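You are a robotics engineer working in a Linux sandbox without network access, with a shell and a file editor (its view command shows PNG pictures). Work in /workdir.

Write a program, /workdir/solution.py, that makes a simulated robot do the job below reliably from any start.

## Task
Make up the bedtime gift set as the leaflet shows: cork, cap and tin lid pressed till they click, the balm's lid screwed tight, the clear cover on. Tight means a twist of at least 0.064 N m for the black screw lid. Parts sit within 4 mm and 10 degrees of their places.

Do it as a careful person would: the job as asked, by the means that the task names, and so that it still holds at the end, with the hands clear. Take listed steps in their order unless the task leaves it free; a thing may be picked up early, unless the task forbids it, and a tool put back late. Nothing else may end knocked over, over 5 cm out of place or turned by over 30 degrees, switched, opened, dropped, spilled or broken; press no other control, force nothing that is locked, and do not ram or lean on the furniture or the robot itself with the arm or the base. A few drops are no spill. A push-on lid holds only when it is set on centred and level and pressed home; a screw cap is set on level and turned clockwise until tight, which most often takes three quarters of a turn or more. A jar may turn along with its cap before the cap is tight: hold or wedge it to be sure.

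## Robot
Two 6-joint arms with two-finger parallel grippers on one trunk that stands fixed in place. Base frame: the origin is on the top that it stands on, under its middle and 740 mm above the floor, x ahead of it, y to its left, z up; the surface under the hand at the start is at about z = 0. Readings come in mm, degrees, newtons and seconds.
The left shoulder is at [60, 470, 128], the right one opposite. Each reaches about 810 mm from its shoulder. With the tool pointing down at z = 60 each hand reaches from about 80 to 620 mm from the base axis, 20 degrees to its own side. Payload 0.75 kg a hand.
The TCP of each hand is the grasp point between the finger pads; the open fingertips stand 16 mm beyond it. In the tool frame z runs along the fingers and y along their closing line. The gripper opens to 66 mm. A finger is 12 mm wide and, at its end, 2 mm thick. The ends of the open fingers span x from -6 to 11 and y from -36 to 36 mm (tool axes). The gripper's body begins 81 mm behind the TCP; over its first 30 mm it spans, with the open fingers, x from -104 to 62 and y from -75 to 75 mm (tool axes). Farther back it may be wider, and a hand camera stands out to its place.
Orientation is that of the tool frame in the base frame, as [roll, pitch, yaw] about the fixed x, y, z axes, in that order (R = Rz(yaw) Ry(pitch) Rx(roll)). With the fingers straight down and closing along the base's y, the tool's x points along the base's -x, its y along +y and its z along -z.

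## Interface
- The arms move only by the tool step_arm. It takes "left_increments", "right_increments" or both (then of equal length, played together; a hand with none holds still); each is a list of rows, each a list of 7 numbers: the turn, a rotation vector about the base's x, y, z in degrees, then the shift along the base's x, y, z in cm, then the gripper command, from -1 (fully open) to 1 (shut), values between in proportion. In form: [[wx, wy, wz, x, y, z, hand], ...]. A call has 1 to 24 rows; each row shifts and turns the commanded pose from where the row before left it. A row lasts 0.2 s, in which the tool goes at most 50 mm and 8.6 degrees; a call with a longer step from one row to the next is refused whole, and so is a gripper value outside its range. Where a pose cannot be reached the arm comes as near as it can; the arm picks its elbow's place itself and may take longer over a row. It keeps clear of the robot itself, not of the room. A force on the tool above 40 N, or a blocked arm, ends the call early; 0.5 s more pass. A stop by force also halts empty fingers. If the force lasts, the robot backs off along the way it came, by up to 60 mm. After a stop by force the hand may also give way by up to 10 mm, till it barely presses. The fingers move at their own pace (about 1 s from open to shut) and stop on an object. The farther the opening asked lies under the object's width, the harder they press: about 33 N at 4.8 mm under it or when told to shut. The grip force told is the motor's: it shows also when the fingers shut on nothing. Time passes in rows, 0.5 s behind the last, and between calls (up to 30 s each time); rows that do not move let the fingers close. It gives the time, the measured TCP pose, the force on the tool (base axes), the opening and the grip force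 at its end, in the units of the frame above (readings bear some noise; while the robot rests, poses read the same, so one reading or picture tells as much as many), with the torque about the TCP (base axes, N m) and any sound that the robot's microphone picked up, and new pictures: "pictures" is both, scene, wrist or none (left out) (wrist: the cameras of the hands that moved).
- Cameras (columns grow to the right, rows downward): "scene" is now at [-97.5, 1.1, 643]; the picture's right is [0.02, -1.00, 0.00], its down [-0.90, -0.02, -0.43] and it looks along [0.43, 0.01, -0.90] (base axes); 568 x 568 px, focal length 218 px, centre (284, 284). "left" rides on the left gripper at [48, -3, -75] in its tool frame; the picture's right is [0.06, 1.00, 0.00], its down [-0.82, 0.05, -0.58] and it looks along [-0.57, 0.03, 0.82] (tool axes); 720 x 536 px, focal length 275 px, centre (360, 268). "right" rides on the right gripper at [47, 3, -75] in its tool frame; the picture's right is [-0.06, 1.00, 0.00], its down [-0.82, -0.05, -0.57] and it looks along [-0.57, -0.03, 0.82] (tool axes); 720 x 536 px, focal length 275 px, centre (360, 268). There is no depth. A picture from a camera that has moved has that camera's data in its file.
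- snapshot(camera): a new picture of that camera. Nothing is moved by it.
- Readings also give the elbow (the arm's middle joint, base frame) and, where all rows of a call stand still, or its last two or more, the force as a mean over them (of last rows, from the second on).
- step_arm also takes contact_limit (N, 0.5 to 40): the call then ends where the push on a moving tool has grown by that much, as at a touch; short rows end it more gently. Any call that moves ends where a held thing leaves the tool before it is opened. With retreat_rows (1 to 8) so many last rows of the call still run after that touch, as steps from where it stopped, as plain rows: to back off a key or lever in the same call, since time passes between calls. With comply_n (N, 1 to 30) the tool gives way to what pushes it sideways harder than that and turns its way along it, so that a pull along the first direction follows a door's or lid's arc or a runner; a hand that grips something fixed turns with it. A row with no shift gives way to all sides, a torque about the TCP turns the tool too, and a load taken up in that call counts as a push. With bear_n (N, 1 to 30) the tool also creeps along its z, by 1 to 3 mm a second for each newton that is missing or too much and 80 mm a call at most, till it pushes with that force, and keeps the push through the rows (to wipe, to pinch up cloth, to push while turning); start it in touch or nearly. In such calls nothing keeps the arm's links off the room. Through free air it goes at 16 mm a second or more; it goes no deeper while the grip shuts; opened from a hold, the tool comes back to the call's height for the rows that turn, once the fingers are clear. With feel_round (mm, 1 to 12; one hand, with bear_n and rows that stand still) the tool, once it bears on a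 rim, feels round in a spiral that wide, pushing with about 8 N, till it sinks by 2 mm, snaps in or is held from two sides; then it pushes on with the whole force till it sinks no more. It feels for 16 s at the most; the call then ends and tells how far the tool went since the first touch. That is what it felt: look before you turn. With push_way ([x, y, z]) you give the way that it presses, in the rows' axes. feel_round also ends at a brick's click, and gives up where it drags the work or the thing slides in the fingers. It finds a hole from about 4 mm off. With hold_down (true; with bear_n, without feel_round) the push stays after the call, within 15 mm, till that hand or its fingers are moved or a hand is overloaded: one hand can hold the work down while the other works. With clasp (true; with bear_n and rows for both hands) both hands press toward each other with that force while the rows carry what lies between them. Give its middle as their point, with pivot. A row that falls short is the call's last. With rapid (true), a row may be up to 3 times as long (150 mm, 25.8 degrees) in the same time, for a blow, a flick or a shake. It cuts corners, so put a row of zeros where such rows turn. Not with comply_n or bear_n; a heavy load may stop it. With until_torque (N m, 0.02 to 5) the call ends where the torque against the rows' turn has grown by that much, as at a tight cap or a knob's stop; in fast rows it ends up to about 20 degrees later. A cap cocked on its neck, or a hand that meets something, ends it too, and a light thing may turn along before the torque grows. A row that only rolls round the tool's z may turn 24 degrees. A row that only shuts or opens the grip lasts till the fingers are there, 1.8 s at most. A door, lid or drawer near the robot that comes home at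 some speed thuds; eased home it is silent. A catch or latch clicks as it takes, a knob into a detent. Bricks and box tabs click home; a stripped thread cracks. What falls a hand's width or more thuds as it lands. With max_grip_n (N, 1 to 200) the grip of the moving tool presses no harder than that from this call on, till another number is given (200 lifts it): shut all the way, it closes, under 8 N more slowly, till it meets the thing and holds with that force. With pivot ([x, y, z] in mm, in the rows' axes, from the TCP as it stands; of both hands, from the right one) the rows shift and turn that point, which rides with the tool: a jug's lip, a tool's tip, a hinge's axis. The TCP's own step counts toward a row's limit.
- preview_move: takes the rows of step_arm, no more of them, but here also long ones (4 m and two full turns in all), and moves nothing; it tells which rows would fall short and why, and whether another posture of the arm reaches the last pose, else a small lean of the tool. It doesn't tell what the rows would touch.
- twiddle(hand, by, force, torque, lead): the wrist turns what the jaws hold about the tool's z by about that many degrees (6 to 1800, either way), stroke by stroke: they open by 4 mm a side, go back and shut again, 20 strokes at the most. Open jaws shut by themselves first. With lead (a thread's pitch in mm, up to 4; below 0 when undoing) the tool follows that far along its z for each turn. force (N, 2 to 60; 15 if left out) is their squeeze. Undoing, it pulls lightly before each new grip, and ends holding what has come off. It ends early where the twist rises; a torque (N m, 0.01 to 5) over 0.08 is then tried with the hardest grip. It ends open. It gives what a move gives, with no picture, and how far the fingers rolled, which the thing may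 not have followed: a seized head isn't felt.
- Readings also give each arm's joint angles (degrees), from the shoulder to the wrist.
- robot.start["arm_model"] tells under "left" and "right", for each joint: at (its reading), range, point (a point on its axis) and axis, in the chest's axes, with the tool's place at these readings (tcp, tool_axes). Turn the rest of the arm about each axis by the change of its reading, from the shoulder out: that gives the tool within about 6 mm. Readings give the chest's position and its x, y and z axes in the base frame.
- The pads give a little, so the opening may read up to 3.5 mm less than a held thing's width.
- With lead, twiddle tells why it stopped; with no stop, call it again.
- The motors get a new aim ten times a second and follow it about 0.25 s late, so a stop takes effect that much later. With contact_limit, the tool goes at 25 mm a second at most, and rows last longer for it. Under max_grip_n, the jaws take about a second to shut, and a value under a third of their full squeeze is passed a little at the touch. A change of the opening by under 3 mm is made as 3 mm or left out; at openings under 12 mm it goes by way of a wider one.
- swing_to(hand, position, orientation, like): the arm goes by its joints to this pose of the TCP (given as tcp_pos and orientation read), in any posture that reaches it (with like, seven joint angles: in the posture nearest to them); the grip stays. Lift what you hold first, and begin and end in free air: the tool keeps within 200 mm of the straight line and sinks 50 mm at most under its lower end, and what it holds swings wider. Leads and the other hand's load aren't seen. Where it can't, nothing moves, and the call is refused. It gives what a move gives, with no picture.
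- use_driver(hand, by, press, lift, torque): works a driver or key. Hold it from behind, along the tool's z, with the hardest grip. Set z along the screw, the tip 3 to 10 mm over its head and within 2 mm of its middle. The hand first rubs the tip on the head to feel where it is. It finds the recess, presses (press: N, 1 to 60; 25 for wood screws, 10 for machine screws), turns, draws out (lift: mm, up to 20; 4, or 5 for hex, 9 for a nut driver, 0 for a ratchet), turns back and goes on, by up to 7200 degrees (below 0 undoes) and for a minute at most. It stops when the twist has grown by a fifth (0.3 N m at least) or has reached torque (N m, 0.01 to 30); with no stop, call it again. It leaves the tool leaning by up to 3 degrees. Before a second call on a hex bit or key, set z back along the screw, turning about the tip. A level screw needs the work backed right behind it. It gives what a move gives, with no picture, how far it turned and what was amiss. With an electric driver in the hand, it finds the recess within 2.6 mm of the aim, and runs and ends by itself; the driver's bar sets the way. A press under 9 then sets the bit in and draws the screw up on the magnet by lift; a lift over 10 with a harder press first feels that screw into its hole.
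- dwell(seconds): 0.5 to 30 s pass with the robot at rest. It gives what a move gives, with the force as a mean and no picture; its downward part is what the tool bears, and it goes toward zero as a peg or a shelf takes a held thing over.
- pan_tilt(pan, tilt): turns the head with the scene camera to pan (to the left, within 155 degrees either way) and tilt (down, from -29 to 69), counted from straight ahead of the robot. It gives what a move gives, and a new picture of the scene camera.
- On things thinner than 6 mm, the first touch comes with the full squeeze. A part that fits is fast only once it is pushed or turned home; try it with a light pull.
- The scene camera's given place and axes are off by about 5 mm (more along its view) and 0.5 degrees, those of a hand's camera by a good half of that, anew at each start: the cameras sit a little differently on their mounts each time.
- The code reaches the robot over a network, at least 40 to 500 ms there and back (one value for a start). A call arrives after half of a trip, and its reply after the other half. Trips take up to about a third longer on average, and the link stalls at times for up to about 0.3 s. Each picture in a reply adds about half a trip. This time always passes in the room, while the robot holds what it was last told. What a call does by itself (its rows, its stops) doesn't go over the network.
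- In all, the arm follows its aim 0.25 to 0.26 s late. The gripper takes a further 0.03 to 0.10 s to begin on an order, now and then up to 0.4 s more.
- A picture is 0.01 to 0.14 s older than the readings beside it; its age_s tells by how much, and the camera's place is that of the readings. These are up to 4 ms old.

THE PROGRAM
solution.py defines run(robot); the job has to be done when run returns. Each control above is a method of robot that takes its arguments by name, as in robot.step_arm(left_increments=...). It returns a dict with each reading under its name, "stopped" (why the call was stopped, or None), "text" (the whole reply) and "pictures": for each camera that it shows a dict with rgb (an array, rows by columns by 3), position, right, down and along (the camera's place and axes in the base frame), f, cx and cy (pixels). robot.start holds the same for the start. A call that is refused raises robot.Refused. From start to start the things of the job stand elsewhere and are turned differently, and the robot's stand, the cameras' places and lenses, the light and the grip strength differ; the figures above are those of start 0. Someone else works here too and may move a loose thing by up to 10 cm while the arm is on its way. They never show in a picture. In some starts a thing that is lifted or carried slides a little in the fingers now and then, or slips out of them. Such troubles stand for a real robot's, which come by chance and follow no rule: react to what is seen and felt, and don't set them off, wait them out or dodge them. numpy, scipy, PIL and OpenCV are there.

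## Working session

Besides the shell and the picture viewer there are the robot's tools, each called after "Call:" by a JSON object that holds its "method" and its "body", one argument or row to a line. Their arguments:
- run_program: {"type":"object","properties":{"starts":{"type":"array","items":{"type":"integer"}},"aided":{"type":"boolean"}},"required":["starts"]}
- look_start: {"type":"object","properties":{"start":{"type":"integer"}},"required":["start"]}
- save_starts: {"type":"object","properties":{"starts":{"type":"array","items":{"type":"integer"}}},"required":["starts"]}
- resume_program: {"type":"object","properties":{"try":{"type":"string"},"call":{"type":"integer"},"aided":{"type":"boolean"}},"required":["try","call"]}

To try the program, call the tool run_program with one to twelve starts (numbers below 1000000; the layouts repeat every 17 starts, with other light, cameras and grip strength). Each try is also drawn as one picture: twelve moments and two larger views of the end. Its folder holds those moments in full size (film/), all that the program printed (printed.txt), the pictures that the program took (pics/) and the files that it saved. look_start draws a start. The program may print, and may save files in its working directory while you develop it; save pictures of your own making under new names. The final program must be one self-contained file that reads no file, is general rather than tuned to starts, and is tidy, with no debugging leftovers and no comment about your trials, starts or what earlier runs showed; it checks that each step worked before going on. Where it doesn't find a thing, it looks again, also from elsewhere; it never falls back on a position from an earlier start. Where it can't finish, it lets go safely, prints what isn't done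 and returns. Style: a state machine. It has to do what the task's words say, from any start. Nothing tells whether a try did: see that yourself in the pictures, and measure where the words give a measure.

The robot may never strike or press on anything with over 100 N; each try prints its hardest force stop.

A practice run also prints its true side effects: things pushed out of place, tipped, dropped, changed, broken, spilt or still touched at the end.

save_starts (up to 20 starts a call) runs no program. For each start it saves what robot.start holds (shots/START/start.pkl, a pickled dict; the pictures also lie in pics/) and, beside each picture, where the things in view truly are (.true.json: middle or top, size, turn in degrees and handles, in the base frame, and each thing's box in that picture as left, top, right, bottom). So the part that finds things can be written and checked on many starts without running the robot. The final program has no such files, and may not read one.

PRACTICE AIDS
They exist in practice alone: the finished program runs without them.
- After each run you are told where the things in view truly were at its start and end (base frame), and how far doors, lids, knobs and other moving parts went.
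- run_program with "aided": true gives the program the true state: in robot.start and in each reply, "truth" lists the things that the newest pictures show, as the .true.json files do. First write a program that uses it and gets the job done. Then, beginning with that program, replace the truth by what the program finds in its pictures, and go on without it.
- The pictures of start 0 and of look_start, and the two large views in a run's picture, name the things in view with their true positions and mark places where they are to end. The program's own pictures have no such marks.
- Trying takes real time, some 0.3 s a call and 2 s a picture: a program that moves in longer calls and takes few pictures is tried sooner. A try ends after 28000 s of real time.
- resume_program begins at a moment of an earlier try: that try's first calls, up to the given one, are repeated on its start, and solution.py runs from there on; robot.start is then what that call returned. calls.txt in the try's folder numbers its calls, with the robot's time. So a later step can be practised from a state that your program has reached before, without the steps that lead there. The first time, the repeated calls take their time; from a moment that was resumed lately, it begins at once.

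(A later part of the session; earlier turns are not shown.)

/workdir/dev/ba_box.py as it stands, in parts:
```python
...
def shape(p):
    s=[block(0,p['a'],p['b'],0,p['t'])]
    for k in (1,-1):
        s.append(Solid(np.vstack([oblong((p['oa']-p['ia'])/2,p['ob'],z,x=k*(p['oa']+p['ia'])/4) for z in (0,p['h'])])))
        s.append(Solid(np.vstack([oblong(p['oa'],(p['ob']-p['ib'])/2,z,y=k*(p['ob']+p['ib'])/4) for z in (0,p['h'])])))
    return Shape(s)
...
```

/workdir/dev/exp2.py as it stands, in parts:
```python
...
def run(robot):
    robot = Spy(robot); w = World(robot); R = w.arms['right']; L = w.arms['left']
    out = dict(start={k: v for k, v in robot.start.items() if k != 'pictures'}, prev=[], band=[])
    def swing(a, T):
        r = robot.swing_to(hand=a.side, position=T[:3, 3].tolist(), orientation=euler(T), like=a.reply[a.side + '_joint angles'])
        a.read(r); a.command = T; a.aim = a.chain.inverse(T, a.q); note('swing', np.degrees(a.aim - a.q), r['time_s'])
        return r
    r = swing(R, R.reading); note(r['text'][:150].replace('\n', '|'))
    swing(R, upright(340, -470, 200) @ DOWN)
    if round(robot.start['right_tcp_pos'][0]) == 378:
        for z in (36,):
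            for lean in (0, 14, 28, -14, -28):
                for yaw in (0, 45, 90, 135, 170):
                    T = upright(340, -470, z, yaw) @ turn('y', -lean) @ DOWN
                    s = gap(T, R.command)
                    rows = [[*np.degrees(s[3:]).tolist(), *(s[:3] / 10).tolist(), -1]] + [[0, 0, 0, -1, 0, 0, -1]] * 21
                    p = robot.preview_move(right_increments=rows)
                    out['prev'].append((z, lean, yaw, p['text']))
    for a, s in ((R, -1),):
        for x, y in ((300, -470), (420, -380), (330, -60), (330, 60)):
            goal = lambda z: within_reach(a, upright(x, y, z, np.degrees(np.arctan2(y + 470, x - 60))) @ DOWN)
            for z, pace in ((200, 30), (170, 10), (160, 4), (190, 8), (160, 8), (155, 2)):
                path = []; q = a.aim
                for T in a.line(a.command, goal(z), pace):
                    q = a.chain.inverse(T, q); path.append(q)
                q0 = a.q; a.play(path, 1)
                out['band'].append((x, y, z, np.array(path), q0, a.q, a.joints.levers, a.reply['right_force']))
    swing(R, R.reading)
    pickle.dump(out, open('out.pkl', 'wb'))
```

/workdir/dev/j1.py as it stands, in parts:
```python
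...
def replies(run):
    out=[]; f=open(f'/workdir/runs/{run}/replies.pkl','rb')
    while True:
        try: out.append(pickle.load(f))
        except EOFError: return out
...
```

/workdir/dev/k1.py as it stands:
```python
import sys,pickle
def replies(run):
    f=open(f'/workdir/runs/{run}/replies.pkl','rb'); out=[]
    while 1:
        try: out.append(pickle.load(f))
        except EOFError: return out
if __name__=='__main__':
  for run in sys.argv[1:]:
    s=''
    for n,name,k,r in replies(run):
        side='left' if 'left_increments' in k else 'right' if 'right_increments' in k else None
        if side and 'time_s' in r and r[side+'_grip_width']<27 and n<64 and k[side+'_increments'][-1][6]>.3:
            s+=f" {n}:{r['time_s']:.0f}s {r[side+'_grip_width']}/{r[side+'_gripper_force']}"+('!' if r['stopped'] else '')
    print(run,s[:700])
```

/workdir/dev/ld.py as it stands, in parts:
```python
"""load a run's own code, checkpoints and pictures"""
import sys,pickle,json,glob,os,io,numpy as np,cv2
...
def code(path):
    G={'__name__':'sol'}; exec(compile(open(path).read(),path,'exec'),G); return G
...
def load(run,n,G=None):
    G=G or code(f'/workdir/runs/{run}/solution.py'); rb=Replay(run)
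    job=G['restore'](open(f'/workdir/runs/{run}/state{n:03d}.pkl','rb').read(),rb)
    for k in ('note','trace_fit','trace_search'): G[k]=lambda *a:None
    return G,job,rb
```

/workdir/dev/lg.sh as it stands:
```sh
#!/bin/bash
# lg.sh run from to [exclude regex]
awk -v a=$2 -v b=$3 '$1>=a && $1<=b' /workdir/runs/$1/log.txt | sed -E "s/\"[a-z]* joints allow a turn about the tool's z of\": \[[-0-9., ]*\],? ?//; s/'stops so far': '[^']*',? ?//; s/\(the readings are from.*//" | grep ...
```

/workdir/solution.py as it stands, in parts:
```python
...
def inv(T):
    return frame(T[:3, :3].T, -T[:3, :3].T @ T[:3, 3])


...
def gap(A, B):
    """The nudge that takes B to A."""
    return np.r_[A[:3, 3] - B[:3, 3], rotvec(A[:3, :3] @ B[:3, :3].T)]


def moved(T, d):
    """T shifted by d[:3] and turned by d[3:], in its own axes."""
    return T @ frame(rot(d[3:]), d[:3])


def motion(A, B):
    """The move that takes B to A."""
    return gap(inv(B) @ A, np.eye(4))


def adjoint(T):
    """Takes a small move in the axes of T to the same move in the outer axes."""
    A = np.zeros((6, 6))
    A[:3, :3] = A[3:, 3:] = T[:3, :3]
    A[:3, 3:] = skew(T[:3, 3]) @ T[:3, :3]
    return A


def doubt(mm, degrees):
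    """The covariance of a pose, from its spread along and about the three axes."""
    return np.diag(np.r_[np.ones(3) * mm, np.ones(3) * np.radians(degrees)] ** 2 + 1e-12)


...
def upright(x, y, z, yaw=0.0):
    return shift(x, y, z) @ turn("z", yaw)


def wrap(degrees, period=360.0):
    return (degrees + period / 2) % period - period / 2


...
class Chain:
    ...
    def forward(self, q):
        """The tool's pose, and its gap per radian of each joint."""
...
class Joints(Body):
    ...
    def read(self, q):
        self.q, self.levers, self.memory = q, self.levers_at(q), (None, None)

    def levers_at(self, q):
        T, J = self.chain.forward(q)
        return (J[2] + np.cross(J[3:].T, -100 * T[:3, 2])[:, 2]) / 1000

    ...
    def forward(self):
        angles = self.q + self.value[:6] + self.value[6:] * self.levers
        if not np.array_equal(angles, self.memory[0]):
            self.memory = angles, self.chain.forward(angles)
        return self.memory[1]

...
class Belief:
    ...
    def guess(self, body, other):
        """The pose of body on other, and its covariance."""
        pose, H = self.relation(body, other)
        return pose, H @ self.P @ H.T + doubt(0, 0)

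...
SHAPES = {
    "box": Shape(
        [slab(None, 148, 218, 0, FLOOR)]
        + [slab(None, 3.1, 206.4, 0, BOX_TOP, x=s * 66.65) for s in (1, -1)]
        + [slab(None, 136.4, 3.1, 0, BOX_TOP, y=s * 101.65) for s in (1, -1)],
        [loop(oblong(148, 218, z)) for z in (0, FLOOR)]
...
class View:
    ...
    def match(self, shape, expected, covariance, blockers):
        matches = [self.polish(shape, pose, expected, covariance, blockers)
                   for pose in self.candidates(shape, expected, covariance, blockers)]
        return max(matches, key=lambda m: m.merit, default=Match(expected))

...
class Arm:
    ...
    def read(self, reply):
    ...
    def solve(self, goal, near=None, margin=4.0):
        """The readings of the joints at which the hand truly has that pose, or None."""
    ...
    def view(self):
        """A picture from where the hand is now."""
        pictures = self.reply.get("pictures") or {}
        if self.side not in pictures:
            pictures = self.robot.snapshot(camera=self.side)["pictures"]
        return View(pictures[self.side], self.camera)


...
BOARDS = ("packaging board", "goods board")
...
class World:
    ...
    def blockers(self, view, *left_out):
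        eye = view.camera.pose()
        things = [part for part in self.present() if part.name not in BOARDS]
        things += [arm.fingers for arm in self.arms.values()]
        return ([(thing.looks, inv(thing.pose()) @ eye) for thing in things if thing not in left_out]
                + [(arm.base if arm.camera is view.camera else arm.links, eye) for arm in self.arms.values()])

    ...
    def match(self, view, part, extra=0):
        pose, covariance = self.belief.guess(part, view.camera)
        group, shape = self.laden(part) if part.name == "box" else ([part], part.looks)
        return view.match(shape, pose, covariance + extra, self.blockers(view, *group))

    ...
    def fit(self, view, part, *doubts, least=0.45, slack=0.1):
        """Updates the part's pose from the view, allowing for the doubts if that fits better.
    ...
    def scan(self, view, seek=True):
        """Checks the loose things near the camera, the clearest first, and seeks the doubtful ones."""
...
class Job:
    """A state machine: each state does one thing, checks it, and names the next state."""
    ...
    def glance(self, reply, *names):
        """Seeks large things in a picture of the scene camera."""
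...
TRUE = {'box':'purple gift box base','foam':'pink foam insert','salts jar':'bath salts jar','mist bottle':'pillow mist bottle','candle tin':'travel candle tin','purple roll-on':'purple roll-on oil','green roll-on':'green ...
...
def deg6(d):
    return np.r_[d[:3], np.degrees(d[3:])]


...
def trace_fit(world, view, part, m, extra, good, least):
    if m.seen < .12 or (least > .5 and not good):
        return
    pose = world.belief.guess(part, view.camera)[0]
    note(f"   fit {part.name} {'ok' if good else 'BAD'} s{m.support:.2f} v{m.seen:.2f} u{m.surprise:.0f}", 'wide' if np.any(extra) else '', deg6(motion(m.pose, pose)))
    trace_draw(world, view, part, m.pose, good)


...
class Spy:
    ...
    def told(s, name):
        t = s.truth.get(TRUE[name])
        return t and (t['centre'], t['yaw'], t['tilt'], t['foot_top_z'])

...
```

```bash
cd /workdir; W=110 dev/lg.sh 016_start7 0 37 "map|fit (tea|balm|cand|tin|screw|green|purple|spray|cork|salts|mist)" | head -130
```

```text
 0 0 STATE survey None
 0 0 fit fingers ok s0.98 v1.00 u3 [-2.85 0.98 1.93 -0.01 -0.15 0.28]
 0 0 fit fingers ok s0.95 v1.00 u1 [-1.74 -0.08 -1.58 -0.12 0.06 -0.09]
 0 0 search box w0.72 s0.73 v1.00 [256.91 -47.27 6.19]
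 0 0 search packaging board w0.90 s0.90 v1.00 [288.52 275.34 1.06]
 0 0 search goods board w0.80 s0.80 v1.00 [318.72 -369.53 -0.77]
 0 0 fit packaging board ok s0.86 v0.37 u11 [4.17 -10.78 23.68 -3.84 -1.31 0.49]
 0 0 fit box ok s0.73 v0.50 u7 [-13.52 4.84 2.2 2.23 3.11 -1.71]
 0 0 fit goods board ok s0.74 v0.69 u3 [0.12 -3.76 2.56 -0.27 0.26 0.09]
 5 12 search leaflet w0.64 s0.68 v1.00 [580.54 -5.51 0.43]
 6 15 fit fingers ok s0.95 v1.00 u0 [0.01 0. 0.02 -0.02 0.03 -0.03]
 6 15 fit box ok s0.77 v0.62 u9 [0.64 -0.55 3.88 0.51 -0.29 0.1]
 6 15 fit goods board ok s0.81 v0.92 u1 [0.4 -0.48 0.29 0. 0.02 0.01]
 6 15 search packaging board w0.44 s0.50 v0.55 [176.81 -371.72 0.46]
 6 15 search mist bottle w0.74 s0.74 v1.00 [423.51 -372.34 10.2]
 6 15 search green roll-on w0.71 s0.72 v1.00 [353.6 -282.18 11.76]
 6 15 search purple roll-on w0.68 s0.69 v1.00 [288.19 -462.9 7.73]
 6 15 search salts jar w0.40 s0.42 v1.00 [415.1 -293.65 7.76]
 6 15 search tea caddy w0.53 s0.54 v1.00 [353.18 -345.14 12.43]
 6 15 search candle tin w0.74 s0.74 v1.00 [418.24 -291.91 11.85]
 6 15 search balm jar w0.78 s0.79 v1.00 [354.37 -412.67 11.97]
 6 15 search spray cap w0.79 s0.81 v1.00 [222.32 -341.1 10.07]
 6 15 search cork w0.80 s0.81 v1.00 [222.08 -458.28 7.84]
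 6 15 search tin lid w0.88 s0.88 v1.00 [287.36 -287.23 12.64]
 6 15 search screw lid w0.68 s0.69 v1.00 [282.24 -387.2 14.94]
 6 15 search green roll-on w0.73 s0.74 v1.00 [352.31 -284.18 12.23]
 6 15 search salts jar w0.54 s0.71 v0.39 [419.49 -459.53 13.79]
 7 27 fit fingers ok s0.90 v1.00 u0 [-0.01 0.02 0. 0.01 0.02 0.01]
 7 27 fit box ok s0.77 v0.63 u7 [1.07 2.05 3.69 0.34 -0.09 -0.11]
 7 27 fit goods board ok s0.96 v0.42 u5 [0.62 -0.07 1.37 -0.13 -0.09 -0.01]
 7 27 search salts jar w0.89 s0.89 v1.00 [424.33 -460.66 12.84]
 7 27 search tea caddy w0.63 s0.64 v1.00 [356.06 -347.76 9.18]
 8 40 fit fingers ok s0.94 v1.00 u0 [-0.01 0. 0.01 0.01 0.01 0.]
 8 40 fit box ok s0.86 v0.79 u3 [-0.1 -2.18 0.06 -0.28 0. -0.02]
 8 40 fit packaging board ok s0.84 v0.66 u4 [2.98 -5.92 0.47 0.1 -0.04 -0.95]
 8 40 search foam w0.35 s0.41 v0.59 [255.62 188.38 14.31]
 8 40 search cover w0.66 s0.66 v1.00 [374.38 281.02 12.46]
 8 40 search foam w0.35 s0.40 v0.59 [256.13 189.3 13.36]
 8 40 search tea caddy w0.32 s0.33 v0.77 [249.09 274.74 8.38]
 8 40 search spray cap w0.46 s0.48 v0.70 [237.83 331.81 10.38]
 10 64 fit fingers ok s0.88 v1.00 u1 [-0.04 0.02 0.08 -0.04 -0.02 0.03]
 10 64 fit packaging board ok s0.89 v0.63 u4 [-0.96 -5.71 -2.07 -0.6 -0.13 0.1]
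 10 64 fit box ok s0.56 v0.42 u17 [-2.99 1.75 -3.86 0.71 0.04 -0.19]
 10 64 fit cover BAD s0.36 v0.90 u6 wide [-8.01 -3.58 -0.98 -0.07 0.28 0.28]
 10 64 search foam w0.87 s0.95 v0.96 [202.5 255.12 3.18]
 10 64 search purple roll-on w0.44 s0.46 v0.89 [322.64 -61.39 5.96]
 10 64 search tea caddy w0.41 s0.41 v1.00 [350.77 370.54 14.38]
 10 64 search spray cap w0.35 s0.36 v1.00 [344.56 376.53 15.02]
 10 64 search cork w0.37 s0.41 v0.63 [280.6 67.42 -1.37]
 11 83 fit fingers ok s0.89 v1.00 u0 [-0. -0.01 0.01 -0. -0.03 0.02]
 11 83 fit foam ok s0.73 v0.47 u12 [0.03 -2.93 -1.74 0.01 -0.05 0.07]
 11 83 fit box BAD s0.43 v0.75 u3 [-0.66 -0.05 -0.55 0.22 0.22 0.07]
 11 83 fit packaging board ok s0.77 v0.63 u6 wide [-7.28 -2.8 -0.01 0.18 0.37 -0.14]
 11 83 search box w0.50 s0.55 v0.75 [260.45 -51.83 -6.18]
 11 83 search tea caddy w0.32 s0.32 v1.00 [412.12 217.33 13.82]
 11 83 search spray cap w0.32 s0.32 v1.00 [428.6 189.6 14.89]
 12 102 fit fingers ok s0.97 v1.00 u0 [0.01 0. -0.04 -0. -0. 0.01]
 12 102 fit goods board ok s0.82 v0.53 u18 [2.14 4.77 -17.2 1.22 0.63 0.23]
 12 102 fit box ok s0.80 v0.81 u28 wide [-9.58 -0.81 -5.38 -0.38 0.19 -0.48]
 12 102 search box w0.81 s0.81 v0.81 [249.97 -50.84 -1.11]
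 12 102 search purple roll-on w0.83 s0.85 v1.00 [279.81 -468.9 9.61]
 12 102 search cork w0.71 s0.73 v0.88 [213.62 -462.21 10.98]
 13 122 fit fingers ok s0.94 v1.00 u0 [-0.01 -0.02 0.01 -0.02 0.01 -0.]
 13 122 fit packaging board ok s0.81 v0.56 u2 [-0.7 0.1 0.54 0.08 0.3 -0.03]
 13 122 fit foam ok s0.96 v0.26 u2 [-0.55 -0.25 0.18 0.03 0.21 -0.02]
 13 122 fit box ok s0.60 v0.56 u6 wide [9.02 -4.37 -1.35 0.15 -0.06 0.47]
 13 122 search cork w0.33 s0.33 v1.00 [382.48 262.54 12.98]
 14 129 fit fingers ok s0.95 v1.00 u0 [0.01 -0.01 0. -0.02 -0.01 0.01]
 14 129 fit box ok s0.73 v0.41 u14 [0.91 2.33 -2.89 0.15 -0.1 -0.3]
 14 129 fit foam ok s0.93 v0.70 u12 [-0.88 0.55 -1.28 0.04 -0.01 0.04]
 14 129 fit packaging board ok s0.53 v0.71 u6 [-0.43 0.92 -0.07 -0. 0.09 0.14]
 15 137 fit fingers ok s0.95 v1.00 u0 [-0.01 -0.02 0.01 -0.01 0. -0.]
 15 137 fit packaging board ok s0.87 v0.46 u35 [2.99 -3.78 1.64 -0.47 -0.16 -0.]
 15 137 fit box ok s0.56 v0.43 u3 [-1.15 0.69 0.14 -0.05 0.12 -0.08]
 15 137 search cork w0.31 s0.31 v1.00 [366.8 126.9 0.3]
 17 150 fit fingers ok s0.96 v1.00 u0 [-0.01 0. 0.01 -0.02 0.02 -0.]
 17 150 fit box ok s0.77 v0.95 u9 [2.13 4.3 0.46 0.35 -0.28 0.22]
 17 150 fit packaging board ok s0.91 v0.83 u41 [3.29 -2.56 -4.25 -0.38 0.13 -0.07]
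 17 150 fit foam ok s0.81 v1.00 u14 wide [-2.27 6.39 1.6 0.34 0.12 0.58]
 17 150 search purple roll-on w0.32 s0.32 v0.93 [173.67 2.96 5.63]
 17 150 search cork w0.44 s0.45 v1.00 [503.71 455.72 -0.08]
 18 157 fit fingers ok s0.89 v1.00 u0 [-0.01 -0.01 0.03 0. -0. 0.]
 18 157 fit box ok s0.81 v0.73 u3 [-0.07 0.25 1.02 0.2 0.07 0.26]
 18 157 fit packaging board ok s0.87 v0.62 u5 [0.11 -0.87 -0.38 -0.05 -0.13 0.18]
 18 157 fit foam ok s0.90 v0.24 u8 [-1.33 -0.53 0.56 0.08 0.09 -0.15]
 18 157 search purple roll-on w0.32 s0.32 v0.83 [334.48 -112.29 5.84]
 18 157 search cork w0.45 s0.45 v1.00 [412.11 441.36 0.3]
 20 168 fit fingers ok s0.95 v1.00 u0 [-0. 0.01 0.02 0.01 -0. -0.]
 20 168 fit foam ok s0.93 v0.96 u35 [1.48 -1.51 -4.01 -0.03 -0.09 -0.27]
 20 168 fit box ok s0.61 v0.62 u8 wide [-2.26 10.8 -1.5 0.28 0.17 -0.28]
 20 168 fit packaging board ok s0.68 v0.79 u12 wide [1.47 8.65 1.08 -0.05 0. -0.03]
 20 168 search cover w0.34 s0.36 v0.71 [129.73 271.37 12.8]
 20 168 search purple roll-on w0.39 s0.41 v0.71 [398.52 -315.54 12.94]
 20 168 search cork w0.43 s0.51 v0.48 [471.89 316.8 -0.17]
 21 176 fit fingers ok s0.95 v1.00 u0 [-0. -0.01 0.01 -0.01 -0. 0.]
 21 176 fit foam ok s0.97 v0.27 u33 [0.51 -6.2 0.5 -0.63 0.11 0.04]
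 21 176 fit box ok s0.67 v0.57 u8 wide [2.11 -6.28 -1.84 0.05 -0.27 0.34]
 21 176 fit packaging board ok s0.78 v0.56 u8 wide [-4.92 -2.25 1.2 0.27 0.11 -0.27]
 21 176 search cork w0.34 s0.35 v1.00 [389.67 270.74 12.24]
 23 186 fit fingers ok s0.96 v1.00 u0 [0. 0.01 0. -0. 0.01 -0.]
 23 186 fit box ok s0.73 v0.52 u8 [3.52 -1.63 1.2 0.2 -0.3 0.25]
 23 186 fit goods board ok s0.95 v0.64 u4 [-1.52 0.35 0.03 -0.01 0.15 0.27]
 24 194 fit fingers ok s0.97 v1.00 u0 [-0. 0. -0.01 0. -0. 0.]
 24 194 fit box ok s0.74 v0.40 u3 [2.17 0.81 0.58 0.11 -0.06 -0.19]
 24 194 fit goods board ok s0.97 v0.33 u3 [0.43 -0.37 0.76 -0.03 -0.01 0.09]
 26 204 fit fingers ok s0.97 v1.00 u0 [0.02 -0. -0.01 -0.01 -0. -0.01]
 26 204 fit foam ok s0.89 v0.94 u19 [0.06 3.04 -2.8 0.34 0.16 -0.03]
 26 204 fit box ok s0.66 v1.00 u7 [-1.53 0.42 -2.05 0.33 0.02 -0.36]
 26 204 fit packaging board ok s0.75 v0.64 u9 wide [-3.74 2.18 1.05 0.1 -0.06 0.46]
 27 211 fit fingers ok s0.94 v1.00 u0 [0.01 -0. 0. -0.01 -0.01 0.02]
 27 211 fit box ok s0.80 v0.23 u8 [1.86 -2.68 1.11 -0.36 -0.12 0.04]
 27 211 fit foam ok s0.94 v0.71 u6 [-0.17 -1.28 -0.62 -0.03 -0.04 -0.11]
 27 211 fit packaging board ok s0.52 v0.69 u13 [-0.05 -1.25 0.64 -0.11 -0.14 -0.08]
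 28 218 fit fingers ok s0.97 v1.00 u0 [0.01 0.01 -0.01 0.01 -0. 0.01]
 28 218 fit packaging board ok s0.93 v0.45 u18 [3. 2.16 1. -0.05 -0.31 -0.11]
 28 218 fit foam ok s0.87 v0.62 u45 [0.6 -3.06 0.01 0.04 0.18 -0.03]
 29 224 fit fingers ok s0.96 v1.00 u0 [0. 0.01 -0. 0.01 -0. 0.]
 29 224 fit packaging board ok s0.80 v0.46 u44 [5.96 -2.05 0.87 -0.33 -0.33 0.03]
 30 232 fit fingers ok s0.98 v1.00 u0 [0. 0. -0.02 -0.01 -0.01 0.]
 30 232 fit packaging board ok s0.80 v0.53 u12 [-1.46 -3.14 -0.5 -0.09 0.24 -0.08]
 30 232 fit box ok s0.58 v1.00 u47 [-1.47 3.21 -3.81 0.64 -0.04 -0.34]
 30 232 fit foam ok s0.95 v0.50 u1 wide [-0.57 3.15 -0.08 -0.01 -0.05 0.31]
 30 232 search cover w0.31 s0.34 v0.72 [177.91 21.72 6.28]
 31 238 fit fingers ok s0.92 v1.00 u0 [0.01 -0.01 0. -0. -0.01 0.]
 31 238 fit box ok s0.46 v0.81 u7 [-1.35 -2.08 0.49 -0.31 -0.05 -0.03]
 31 238 fit packaging board ok s0.96 v0.35 u2 wide [3.98 -5.25 0.2 0.05 0.02 0.06]
 33 248 fit fingers ok s0.94 v1.00 u0 [0. 0.01 0. -0.01 0. -0.]
 33 248 fit box ok s0.72 v0.96 u8 [-0.29 -2.73 0.45 -0.16 -0.1 0.19]
 33 248 fit goods board ok s0.99 v0.32 u12 [-0.22 1.89 -1.62 0.13 0.09 -0.07]
 33 248 search cover w0.66 s0.68 v1.00 [365.45 283.67 13.09]
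```

```bash
cd /workdir; python3 - <<'E'
import cv2,numpy as np
fs=['v000_4','v008_9','v010_0','v011_1']
I=[cv2.resize(cv2.imread(f'runs/016_start7/{f}.jpg'),None,fx=.6,fy=.6,interpolation=cv2.INTER_AREA) for f in fs]
cv2.imwrite('/tmp/m.png',np.vstack([np.hstack(I[:2]),np.hstack(I[2:])]))
E
cat src/c_belief.py
```

```text
# ---------------------------------------------------------------- what is known of all poses

JOINTS = [0, 1, 3, 4, 5, 6]


class Chain:
    """The kinematics of one arm."""

    def __init__(self, start, side):
        model = start["arm_model"][side]
        chest = frame(np.array(start["chest axes"]).T, start["chest position"])
        axes = np.array(model["axis"])[JOINTS] @ chest[:3, :3].T
        self.axes = axes / np.linalg.norm(axes, axis=1)[:, None]
        self.points = apply(chest, np.array(model["point"])[JOINTS])
        self.at = np.radians(model["at"])[JOINTS]
        self.limits = np.radians(model["range"])[JOINTS]
        self.tool = chest @ frame(rot(rotvec(np.array(model["tool_axes"]).T)), model["tcp"])
        self.shoulder, elbow, wrist = self.points[[1, 2, 4]]
        self.wrist = apply(inv(self.tool), wrist)
        self.clockwise = np.sign(self.axes[-1] @ self.tool[:3, 2])
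        self.span = norm(elbow - self.shoulder) + norm(wrist - elbow)

    def forward(self, q):
        """The tool's pose, and its gap per radian of each joint."""
        T, axes, points = np.eye(4), [], []
        for axis, point, angle in zip(self.axes, self.points, q - self.at):
            axes.append(T[:3, :3] @ axis)
            points.append(apply(T, point))
            R = rot(axis * angle)
            T = T @ frame(R, point - R @ point)
        T = T @ self.tool
        axes = np.array(axes)
        return T, np.vstack([np.cross(axes, T[:3, 3] - np.array(points)).T, axes.T])

    def inverse(self, goal, q):
        """The joint angles near q that reach the goal, or None."""
        for _ in range(30):
            T, J = self.forward(q)
            step = np.linalg.lstsq(J, gap(goal, T), rcond=1e-7)[0]
            size = np.abs(step).max()
            q = q + step * min(1.0, 0.4 / max(size, 1e-9))
            if size < 2e-4:
                return q
        return None

    def stretch(self, goal):
        """How far the arm has to be stretched for the goal; 1 is straight."""
        return norm(apply(goal, self.wrist) - self.shoulder) / self.span


class Body:
    """Something whose pose on its parent (or in the base frame) is to be estimated."""

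    def __init__(self, parent=None, value=None):
        self.parent, self.value = parent, value
        self.slot = None

    def pose(self):
        return self.parent.pose() @ self.value if self.parent else self.value

    def twists(self):
        return adjoint(self.pose())

    def corrected(self, value, error):
        return moved(value, error)


class Joints(Body):
    """An arm's end. Its value is the joints' error: six fixed parts and six that grow with load."""

    def __init__(self, chain):
        super().__init__()
        self.chain = chain
        self.read(chain.at)

    def read(self, q):
        self.q, self.levers, self.memory = q, self.levers_at(q), (None, None)

    def levers_at(self, q):
        T, J = self.chain.forward(q)
        return (J[2] + np.cross(J[3:].T, -100 * T[:3, 2])[:, 2]) / 1000

    def error_at(self, q):
        return self.value[:6] + self.value[6:] * self.levers_at(q)

    def forward(self):
        angles = self.q + self.value[:6] + self.value[6:] * self.levers
        if not np.array_equal(angles, self.memory[0]):
            self.memory = angles, self.chain.forward(angles)
        return self.memory[1]

    def pose(self):
        return self.forward()[0]

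    def twists(self):
        T, J = self.forward()
        return adjoint(frame(None, T[:3, 3])) @ np.hstack([J, J * self.levers])

    def corrected(self, value, error):
        return value + error


class Belief:
    """An iterated Kalman filter over a tree of bodies."""

    def __init__(self):
        self.bodies = []
        self.P = np.zeros((0, 0))

    def put(self, body, parent, value, covariance):
        """Gives the body a new place, forgetting what was known of it."""
        if body.slot is None:
            body.slot = slice(len(self.P), len(self.P) + len(covariance))
            self.bodies.append(body)
            self.P = np.pad(self.P, (0, len(covariance)))
        body.parent, body.value = parent, value
        self.P[body.slot, :] = self.P[:, body.slot] = 0
        self.P[body.slot, body.slot] = covariance
        return body

    def loosen(self, body, covariance):
        self.P[body.slot, body.slot] += covariance

    def fade(self, body, kept, covariance):
        """Lets a body that strays about its parent with that covariance stray anew."""
        body.value = moved(np.eye(4), kept * motion(body.value, np.eye(4)))
        self.P[body.slot, :] *= kept
        self.P[:, body.slot] *= kept
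        self.loosen(body, (1 - kept ** 2) * covariance)

    def relation(self, body, other):
        """The pose of body on other, and its move per error of the state."""
        H = np.zeros((6, len(self.P)))
        for link, sign in ((body, 1), (other, -1)):
            while link:
                H[:, link.slot] += sign * link.twists()
                link = link.parent
        pose = body.pose()
        return inv(other.pose()) @ pose if other else pose, adjoint(inv(pose)) @ H

    def guess(self, body, other):
        """The pose of body on other, and its covariance."""
        pose, H = self.relation(body, other)
        return pose, H @ self.P @ H.T + doubt(0, 0)

    def hand_over(self, body, parent):
        """From now on the body rides on another parent."""
        value, H = self.relation(body, parent)
        F = np.eye(len(self.P))
        F[body.slot] = H
        self.P = F @ self.P @ F.T
        body.parent, body.value = parent, value

    def observe(self, body, other, pose, information, pull=np.zeros(6)):
        """Takes in a measurement whose cost at moved(pose, d) is d'information d/2 - pull'd."""
        before = [b.value for b in self.bodies]
        error = np.zeros(len(self.P))
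        for _ in range(3):
            now, H = self.relation(body, other)
            gain = self.P @ H.T @ np.linalg.inv(np.eye(6) + information @ H @ self.P @ H.T)
            error = gain @ (pull + information @ (H @ error - motion(now, pose)))
            for b, value in zip(self.bodies, before):
                b.value = b.corrected(value, error[b.slot])
        self.P -= gain @ information @ H @ self.P
        self.P = (self.P + self.P.T) / 2
```

View /tmp/m.png

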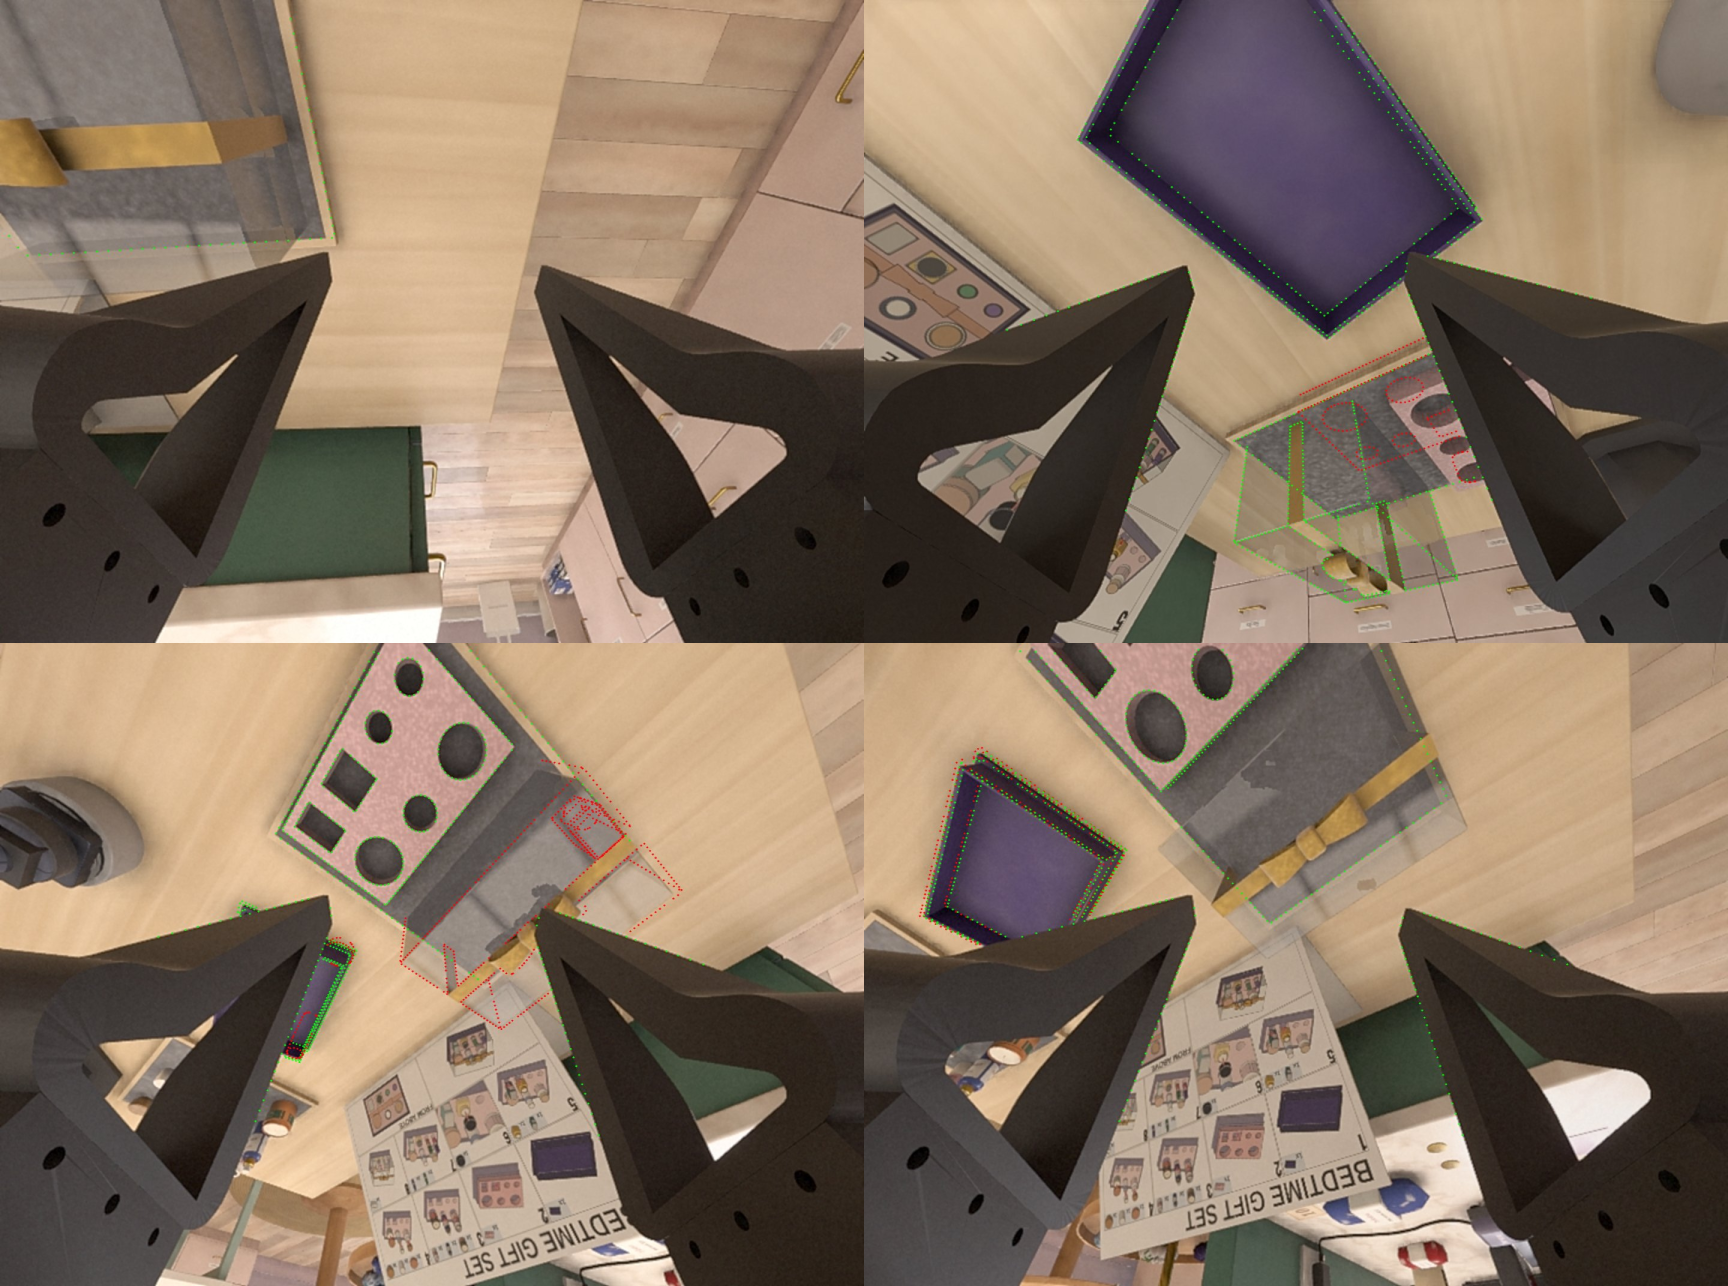

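```bash
cd /workdir/dev; cat > ov.py <<'E'
"""pictures rebuilt from the overlay jpgs"""
from ld import *
def clean(f):
    im=cv2.imread(f); b,g,r=[im[...,i].astype(int) for i in range(3)]
    m=((g-np.maximum(r,b)>45)&(g>120)&(g-r>60))|((r-np.maximum(g,b)>85)&(r>130)&(abs(g-b)<25))
    m=cv2.dilate(m.astype(np.uint8),np.ones((3,3),np.uint8)); im=cv2.inpaint(im,m,2,cv2.INPAINT_TELEA)
    im=cv2.resize(im,None,fx=.5,fy=.5,interpolation=cv2.INTER_AREA)
    return (255*(im[...,::-1]/255.)**(1/.75)).astype(np.uint8)
class Over(Replay):
    def __init__(s,run):
        s.run=run; A=replies(run); s.R={n:r for n,_,_,r in A}; s.calls={n:(name,k) for n,name,k,_ in A}; s.truth={}
        s.start=pickle.load(open(f'/workdir/shots/{int(run.split("start")[1])}/start.pkl','rb'))
    def reply(s,n):
        r=dict(s.R[n]); r['pictures']={}; name,k=s.calls[n]
        fs=sorted(glob.glob(f'/workdir/runs/{s.run}/v{n:03d}_*.jpg'))
        side='left' if 'left_increments' in k else 'right' if 'right_increments' in k else k.get('camera')
        if fs and side: r['pictures'][side]=dict(s.start['pictures'][side],rgb=clean(fs[0]))
        return r
E
cat > p8.py <<'E'
from ov import *
np.set_printoptions(precision=2,suppress=True,linewidth=200,sign=' ')
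run='016_start7'; G=code(f'/workdir/runs/{run}/solution.py'); globals().update({k:v for k,v in G.items() if not k.startswith('__') and k not in('run','load')})
for k in ('note','trace_fit','trace_search'): G[k]=lambda *a:None
rb=Over(run); w=World(rb); arm=w.arms['left']
T={t['name']:t for n in rb.R for t in rb.R[n].get('truth') or []}
def tp(n):
    t=T[TRUE[n]]; return upright(*t['centre'][:2],t['foot_top_z'][0],wrap(t['yaw']+90,180))
w.fit(arm.view(),arm.fingers,least=.7)
out=[]
for n in range(1,48):
    if 'left_increments' not in rb.calls[n][1]: continue
    r=rb.reply(n); arm.read(r)
    if not r['pictures']: continue
    v=arm.view(); eye=arm.camera.pose(); cov=w.belief.guess(arm.camera,None)[1]
    for name in ('foam','box'):
        pose=inv(eye)@tp(name); A=adjoint(inv(pose)); m=v.match(SHAPES[name],pose,A@cov@A.T+doubt(2,.5),w.blockers(v))
        if m.support>.6 and m.seen>.4:
            true=tp(name)@inv(m.pose); print(n,name,f's{m.support:.2f} v{m.seen:.2f}',np.degrees(arm.q),deg6(gap(true,eye))); out.append((n,name,arm.q.copy(),m.pose,m.information))
pickle.dump(out,open('/tmp/p8.pkl','wb'))
from scipy.optimize import least_squares
mount0=arm.camera.value
sig=np.radians([1.3, 0.6, 0.6, 2.3, 2.3, 2.3, 0.01, 1.5, 1.5, 2, 2, 0.01])
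def res(x,detail=False):
    R=[]; e=x[:12]*sig; M=moved(mount0,x[12:18]*[.5,.5,.5,.003,.003,.003])
    P={'foam':moved(tp('foam'),np.r_[x[18:20],0,0,0,x[20]*.01]),'box':moved(tp('box'),np.r_[x[21:23],0,0,0,x[23]*.01])}
    for n,name,q,pose,info in out:
        cam=arm.chain.forward(q+e[:6]+e[6:]*arm.joints.levers_at(q))[0]@M
        d=motion(inv(cam)@P[name],pose); C=np.linalg.inv(info+1e-6*np.eye(6))+doubt(1,.3); R.append(np.linalg.solve(np.linalg.cholesky(C),d))
        if detail: print(n,name,deg6(d))
    return np.r_[np.concatenate(R),x]
s=least_squares(res,np.zeros(24),loss='soft_l1'); res(s.x,True); print(np.degrees(s.x[:12]*sig),s.x)
G2,job,_=load(run,33); print('EKF',np.degrees(job.world.arms['left'].joints.value))
E
python3 p8.py 2>&1 | tail -60
```

```text
15 box s0.64 v0.45 [24.63 12.16 70.81  3.07 95.68 -2.03] [ 0.8   0.61  3.66  3.94  0.04  0.41]
20 foam s0.96 v0.96 [ 53.02 -21.31 108.12   3.46  91.65  -2.05] [ 6.76  1.65  0.84  3.28 -1.73 -0.11]
20 box s0.64 v0.63 [ 53.02 -21.31 108.12   3.46  91.65  -2.05] [-4.27 -0.78  6.87  3.89 -2.12  1.02]
21 box s0.71 v0.58 [32.33  0.92 85.74  2.98 91.29 -2.17] [-2.55 -0.59  2.84  3.98 -0.9   0.38]
26 foam s0.87 v0.94 [ 72.79 -24.75 111.29   3.45  91.5   -1.59] [ 8.24  0.78  1.28  2.48 -2.78 -0.07]
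26 box s0.62 v1.00 [ 72.79 -24.75 111.29   3.45  91.5   -1.59] [ 4.19 -0.22  3.8   2.69 -2.84  0.27]
27 foam s0.95 v0.71 [ 42.47 -10.98  99.06   3.36  90.18  -1.99] [ 4.73  1.04  0.5   3.57 -1.14 -0.16]
28 foam s0.90 v0.61 [  7.17 -24.86 111.13   3.66  91.67  -1.69] [ 1.74  1.45 -0.18  3.57  1.   -0.07]
30 foam s0.96 v0.51 [64.68 -1.93 88.82  3.65 91.04 -1.42] [ 6.57  1.8   0.58  2.56 -2.2  -0.05]
30 box s0.60 v1.00 [64.68 -1.93 88.82  3.65 91.04 -1.42] [ 5.13 -0.11  3.41  2.98 -2.04  0.17]
31 box s0.61 v0.82 [ 42.19  23.4   53.95   3.43 101.12  -1.81] [-3.3  -2.92  4.02  3.88 -1.72  0.86]
35 foam s0.97 v0.86 [ 54.29 -19.86 120.86   3.31  77.1   -1.62] [ 6.72  2.03  1.28  3.2  -1.71 -0.99]
35 box s0.70 v0.62 [ 54.29 -19.86 120.86   3.31  77.1   -1.62] [ 3.41  2.27  3.65  3.38 -1.71 -0.67]
37 foam s0.96 v0.86 [ 54.29 -19.16 120.27   3.41  77.64  -2.21] [ 6.67  2.26  0.96  3.13 -1.79 -1.1 ]
37 box s0.68 v0.64 [ 54.29 -19.16 120.27   3.41  77.64  -2.21] [ 2.67  2.    4.09  3.46 -1.81 -0.69]
39 foam s0.97 v0.86 [ 54.61 -19.2  120.17   3.39  77.53  -1.39] [ 6.88  2.37  0.84  3.11 -1.74 -1.04]
39 box s0.70 v0.63 [ 54.61 -19.2  120.17   3.39  77.53  -1.39] [ 4.37  2.09  1.73  3.21 -1.71 -0.77]
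41 foam s0.97 v0.86 [ 54.25 -19.5  120.49   3.73  77.57  -2.43] [ 6.64  2.08  1.1   3.14 -1.8  -1.06]
41 box s0.68 v0.64 [ 54.25 -19.5  120.49   3.73  77.57  -2.43] [ 2.1   1.97  4.94  3.51 -1.81 -0.59]
43 foam s0.96 v0.86 [ 54.61 -19.43 120.51   3.19  77.42  -1.56] [ 6.87  2.22  1.16  3.15 -1.82 -1.04]
43 box s0.67 v0.63 [ 54.61 -19.43 120.51   3.19  77.42  -1.56] [ 4.    1.9   2.34  3.29 -1.82 -0.73]
45 foam s0.96 v0.86 [ 54.57 -19.53 120.7    3.32  77.06  -2.05] [ 6.56  2.15  1.08  3.12 -1.74 -1.04]
45 box s0.69 v0.64 [ 54.57 -19.53 120.7    3.32  77.06  -2.05] [ 2.76  1.92  3.69  3.4  -1.78 -0.64]
47 foam s0.96 v0.86 [ 54.52 -19.39 120.45   3.5   77.45  -1.51] [ 6.43  2.26  0.94  3.16 -1.86 -1.04]
47 box s0.68 v0.63 [ 54.52 -19.39 120.45   3.5   77.45  -1.51] [ 2.35  2.19  4.76  3.55 -1.86 -0.64]
10 foam [ 0.07 -0.29 -0.7  -0.22 -0.03  0.02]
11 foam [-0.16 -0.75 -2.52 -0.47 -0.55  0.1 ]
11 box [-0.14 -0.3  -0.17  0.27 -0.14 -0.03]
12 box [ 0.05 -0.49  0.07  0.16  0.12  0.09]
13 box [-0.28  0.67  0.31  0.4   0.21 -0.27]
14 foam [-0.43 -0.36 -1.02 -0.25  0.24  0.08]
14 box [ 2.23  3.    4.4  -0.06  0.02  0.12]
15 box [ 0.76  1.55  2.08  0.25  0.14 -0.09]
20 foam [ 0.31  0.08 -0.3   0.04  0.18 -0.01]
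20 box [ 0.21  2.28  2.44  0.51 -0.41  0.76]
21 box [-0.4  -0.08  0.02  0.2  -0.32  0.1 ]
26 foam [ 0.78 -0.    0.03  0.06  0.1   0.02]
26 box [ 0.34  0.56  1.11  0.26 -0.04  0.01]
27 foam [-0.22 -0.02 -0.31  0.04  0.15  0.02]
28 foam [-0.72 -0.83 -1.   -0.07 -0.02  0.01]
30 foam [ 0.33  0.02 -0.54 -0.19  0.34  0.07]
30 box [ 0.27  0.25  1.17  0.33  0.4  -0.06]
31 box [ 0.26 -0.41  0.79  0.26 -0.57 -0.  ]
35 foam [-0.04  0.13  0.17  0.05  0.2   0.  ]
35 box [-0.16  1.22  1.08  0.26  0.13 -0.04]
37 foam [ 0.17  0.01 -0.09 -0.04  0.14 -0.1 ]
37 box [-0.45  1.39  1.21  0.3   0.01 -0.04]
39 foam [ 0.11  0.14 -0.2  -0.03  0.21 -0.05]
39 box [-0.23  0.19  0.16  0.11  0.21 -0.14]
41 foam [ 0.2  -0.16  0.09 -0.03  0.12 -0.07]
41 box [-0.32  1.62  1.85  0.33 -0.    0.05]
43 foam [ 0.43  0.12  0.11  0.    0.12 -0.05]
43 box [ 0.13  0.29  0.42  0.15  0.08 -0.1 ]
45 foam [-0.19 -0.    0.   -0.02  0.19 -0.04]
45 box [-0.38  1.12  1.04  0.27  0.07 -0.  ]
47 foam [ 0.21  0.19 -0.05  0.    0.08 -0.04]
47 box [-0.15  1.99  1.42  0.38 -0.05  0.  ]
[ 0.79  0.28 -0.14 -3.6   1.42  0.79 -0.    0.3   0.14 -0.03 -0.02  0.  ] [ 0.61  0.47 -0.24 -1.56  0.62  0.34 -0.    0.2   0.1  -0.01 -0.01  0.    0.14  0.35 -0.02  0.17 -0.48 -0.41 -2.75  2.79  0.47  0.08  2.36 -0.15]
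picture count differs 0 30
EKF [ 1.28  0.32  0.56 -3.46  0.89  1.71  0.    1.01 -0.87 -0.27 -0.47  0.  ]
```

```bash
cd /workdir/dev; cat > p9.py <<'E'
from ov import *
import time
np.set_printoptions(precision=2,suppress=True,linewidth=200,sign=' ')
run=sys.argv[1]; G=code(sys.argv[2] if len(sys.argv)>2 else f'/workdir/runs/{run}/solution.py'); globals().update({k:v for k,v in G.items() if not k.startswith('__') and k not in('run','load')})
for k in ('note','trace_search'): G[k]=lambda *a:None
rb=Over(run); job=Job(rb); w=job.world
T={t['name']:t for n in sorted(rb.R,reverse=True) for t in rb.R[n].get('truth') or []}
def tp(n):
    t=T[TRUE[n]]; return upright(*t['centre'][:2],t['foot_top_z'][0],wrap(t['yaw']+90,180))
def tf(world,view,part,m,extra,good,least):
    if m.seen>.12 and (good or least<.5) and part.shape and part.shape.radius>50: print(f"    {part.name[:5]} {'ok' if good else 'BAD'} s{m.support:.2f} v{m.seen:.2f} u{m.surprise:.0f}{'w' if np.any(extra) else ''}",end='')
G['trace_fit']=tf
def show(n):
    print(f'\n{n}',' '.join(f"{k[:4]}{deg6(gap(p.pose(),tp(k)))[:3].round(1)}" for k,p in w.parts.items() if p.trust and k in('box','foam','cover','packaging board','goods board')),'L',np.degrees(w.arms['left'].joints.value[:6]).round(1))
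for arm in w.arms.values(): w.fit(arm.view(),arm.fingers,least=.7)
job.glance(rb.start,'box',*BOARDS); show('glance')
if not os.environ.get('NOSTART'):
  for arm in w.arms.values(): w.scan(arm.view(),seek=False); show(arm.side)
for n in range(1,int(os.environ.get('N',16))):
    name,k=rb.calls[n]; side='left' if 'left_increments' in k else 'right' if 'right_increments' in k else k.get('hand')
    if not side: continue
    r=rb.reply(n); arm=w.arms[side]; arm.read(r)
    if not r['pictures']: continue
    v=arm.view(); w.fit(v,arm.fingers,least=.7); w.scan(v); show(f'{n} {side}')
E
python3 p9.py 016_start7 2>&1 | tail -40
```

```text
glance box[-2.7  4.1  0. ] pack[-3.7  5.  -0. ] good[-1.2  3.8 -0. ] L [ 0.  0.  0.  0.  0.  0.]
    packa ok s0.90 v0.38 u6
left box[-3.3  8.4  0. ] pack[-5.6 10.7  0. ] good[-0.5  8.4 -0. ] L [ 0.9  0.6  0.5 -3.3  0.3  1.1]
    box ok s0.78 v0.49 u8    goods ok s0.74 v0.69 u1
right box[ 0.2  3.9  0. ] pack[-3.3  7.5  0. ] good[ 3.5  3.5  0. ] L [ 1.3  0.6  0.4 -3.2  0.3  1.9]
    box ok s0.76 v0.62 u1    goods ok s0.79 v0.92 u1
6 right box[ 2.8  1.5  0.3] pack[-1.8  5.2  0. ] good[ 4.3 -0.2  1.8] L [ 1.5  0.7  0.4 -3.2  0.2  2.4]
    box ok s0.73 v0.63 u2    goods ok s0.83 v0.49 u2
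7 right box[ 4.2  0.9  0.4] pack[-0.9  5.   0. ] good[ 7.5 -0.4  1.9] L [ 1.5  0.7  0.3 -3.2  0.2  2.5]
    box ok s0.83 v0.79 u2    packa ok s0.81 v0.66 u2
8 right box[ 1.7  1.9  0.2] pack[-2.1  2.  -0.1] good[ 7.1  1.   1.9] cove[-2.2  6.3  0.2] L [ 2.1  0.7  0.3 -3.1  0.1  2.6]
    packa ok s0.86 v0.62 u3    cover BAD s0.40 v0.90 u11w
10 left box[-1.2  4.3  0.4] pack[-7.7  3.   1.7] good[ 6.4  3.7  1.9] foam[-9.4 -3.4 -2. ] L [ 1.7  0.8 -0.1 -2.9  1.1  1.8]
    foam ok s0.76 v0.44 u3    box ok s0.49 v0.74 u14    packa ok s0.75 v0.63 u5w
11 left box[-1.5  4.8  0.4] pack[-12.6   1.3   1.8] good[ 6.4  4.2  1.9] foam[-7.4 -2.8 -2. ] L [ 1.1  0.6  0.1 -2.8  1.   1.8]
    goods ok s0.79 v0.54 u25    box ok s0.78 v0.81 u30w
12 left box[-10.6   1.1   0.3] pack[-13.    1.8   2.1] good[ 7.   3.9  2.3] foam[-8.5 -2.5 -2.2] L [ 1.6  1.3  0.5 -3.1  0.9  2.1]
    packa ok s0.79 v0.56 u4    foam ok s0.95 v0.26 u2    box ok s0.62 v0.56 u35
13 left box[-7.3  2.3  0.2] pack[-13.1   3.1   2.1] good[ 7.   5.1  2.3] foam[-9.2 -0.4 -2.2] L [ 1.2  0.9  0.7 -3.   0.7  1.5]
    box ok s0.75 v0.41 u8    foam ok s0.93 v0.65 u11    packa ok s0.55 v0.71 u7
14 left box[-6.4  2.   0.1] pack[-12.4   3.6   2.5] good[ 7.1  5.1  2.4] foam[-8.5 -0.1 -2.2] L [ 1.1  1.   0.5 -3.   0.9  1.3]
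    packa ok s0.82 v0.46 u37    box ok s0.57 v0.44 u2
15 left box[-6.   1.7  0. ] pack[-10.5   3.5   2.7] good[ 7.3  4.8  2.4] foam[-7.3 -0.1 -2.2] L [ 1.2  1.   0.5 -3.1  0.9  1.3]
```

```bash
cd /workdir; for n in "box" "packaging board" "goods board" "foam" "cover" "salts jar" "tin lid"; do echo "$n:"; for d in runs/014_* runs/015_* runs/016_*; do grep -h "map $n " $d/log.txt | sed -E 's/.*\[//; s/\]//' | awk '{printf "%5.1f ", $3}'; done; echo; done; ls -d runs/014_* runs/015_* runs/016_* | sed 's/.*start//' | awk '{printf "%5d ",$1}'; echo; python3 - <<'E'
import json,glob,numpy as np
for s in range(0,17,2):
    t={x['name']:x for f in glob.glob(f'shots/{s}/pics/*.true.json') for x in (lambda j: j if isinstance(j,list) else j.get('things',j))(json.load(open(f)))}
    print(s,[(t[n]['size'],t[n]['foot_top_z']) for n in ('gift packaging board','gift goods board','pink foam insert','clear gift cover')])
E
```

```text
box:
  0.9   0.1   0.6   0.4  -0.0   0.2  -0.2   0.1  -0.3  -0.4  -0.4   0.0   0.2  -0.0  -0.1  -0.3  -0.3   0.1  -0.5  -0.0 
packaging board:
 -0.7  -0.4  -0.6  -0.2  -0.4  -0.2  -0.6  -0.3  -0.6  -0.7  -0.0  -0.2  -0.5  -0.5  -0.4  -0.7  -0.4  -0.3   2.9  -0.4 
goods board:
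  1.3   1.8   1.7   1.1   0.6   1.0   0.5   0.6   0.3   0.2   0.8   0.0   0.7   0.4   0.5   0.5   0.5  -0.2   1.3   0.6 
foam:
  0.4   0.2   0.1   0.4   0.1   0.3   0.4   0.2   0.2   0.5   0.1   0.2   0.2   0.3   0.3   0.5   0.5   0.4  -2.7   0.4 
cover:
  0.3   0.3   0.1   0.3   0.8   0.5   0.3   0.3   0.6   0.4   0.3   0.5   0.3   0.2   0.4   0.4   0.3  -0.0   2.7   0.5 
salts jar:
  0.5   2.0   2.0   1.9   1.1   1.9   0.2   0.1   0.3   0.1   1.0   0.0   1.0   0.1   0.9   0.9   1.0  -0.0   1.1   0.9 
tin lid:
  0.1  -1.4  -0.6  -0.7  -0.9  -1.3  -0.1  -0.1  -0.2  -0.1  -0.1  -0.0  -0.1  -0.0   0.3   0.1   0.3   1.0   0.1  -0.1 
    0     1    13     2     5     8     0    10    16     3     5     8    11    12    14     3     4     6     7     9 Traceback (most recent call last):
  File "<stdin>", line 4, in <module>
KeyError: 'gift packaging board'
```

```bash
cd /workdir; python3 - <<'E'
import cv2,numpy as np
a=cv2.imread('runs/016_start7/v010_0.jpg'); b=cv2.imread('runs/016_start7/v017_6.jpg')
cv2.imwrite('/tmp/m.png',np.vstack([cv2.resize(a[0:700,380:1180],None,fx=1.5,fy=1.5,interpolation=cv2.INTER_CUBIC)[:1000], ]))
cv2.imwrite('/tmp/m2.png',b)
E
```

```text
(no output)
```

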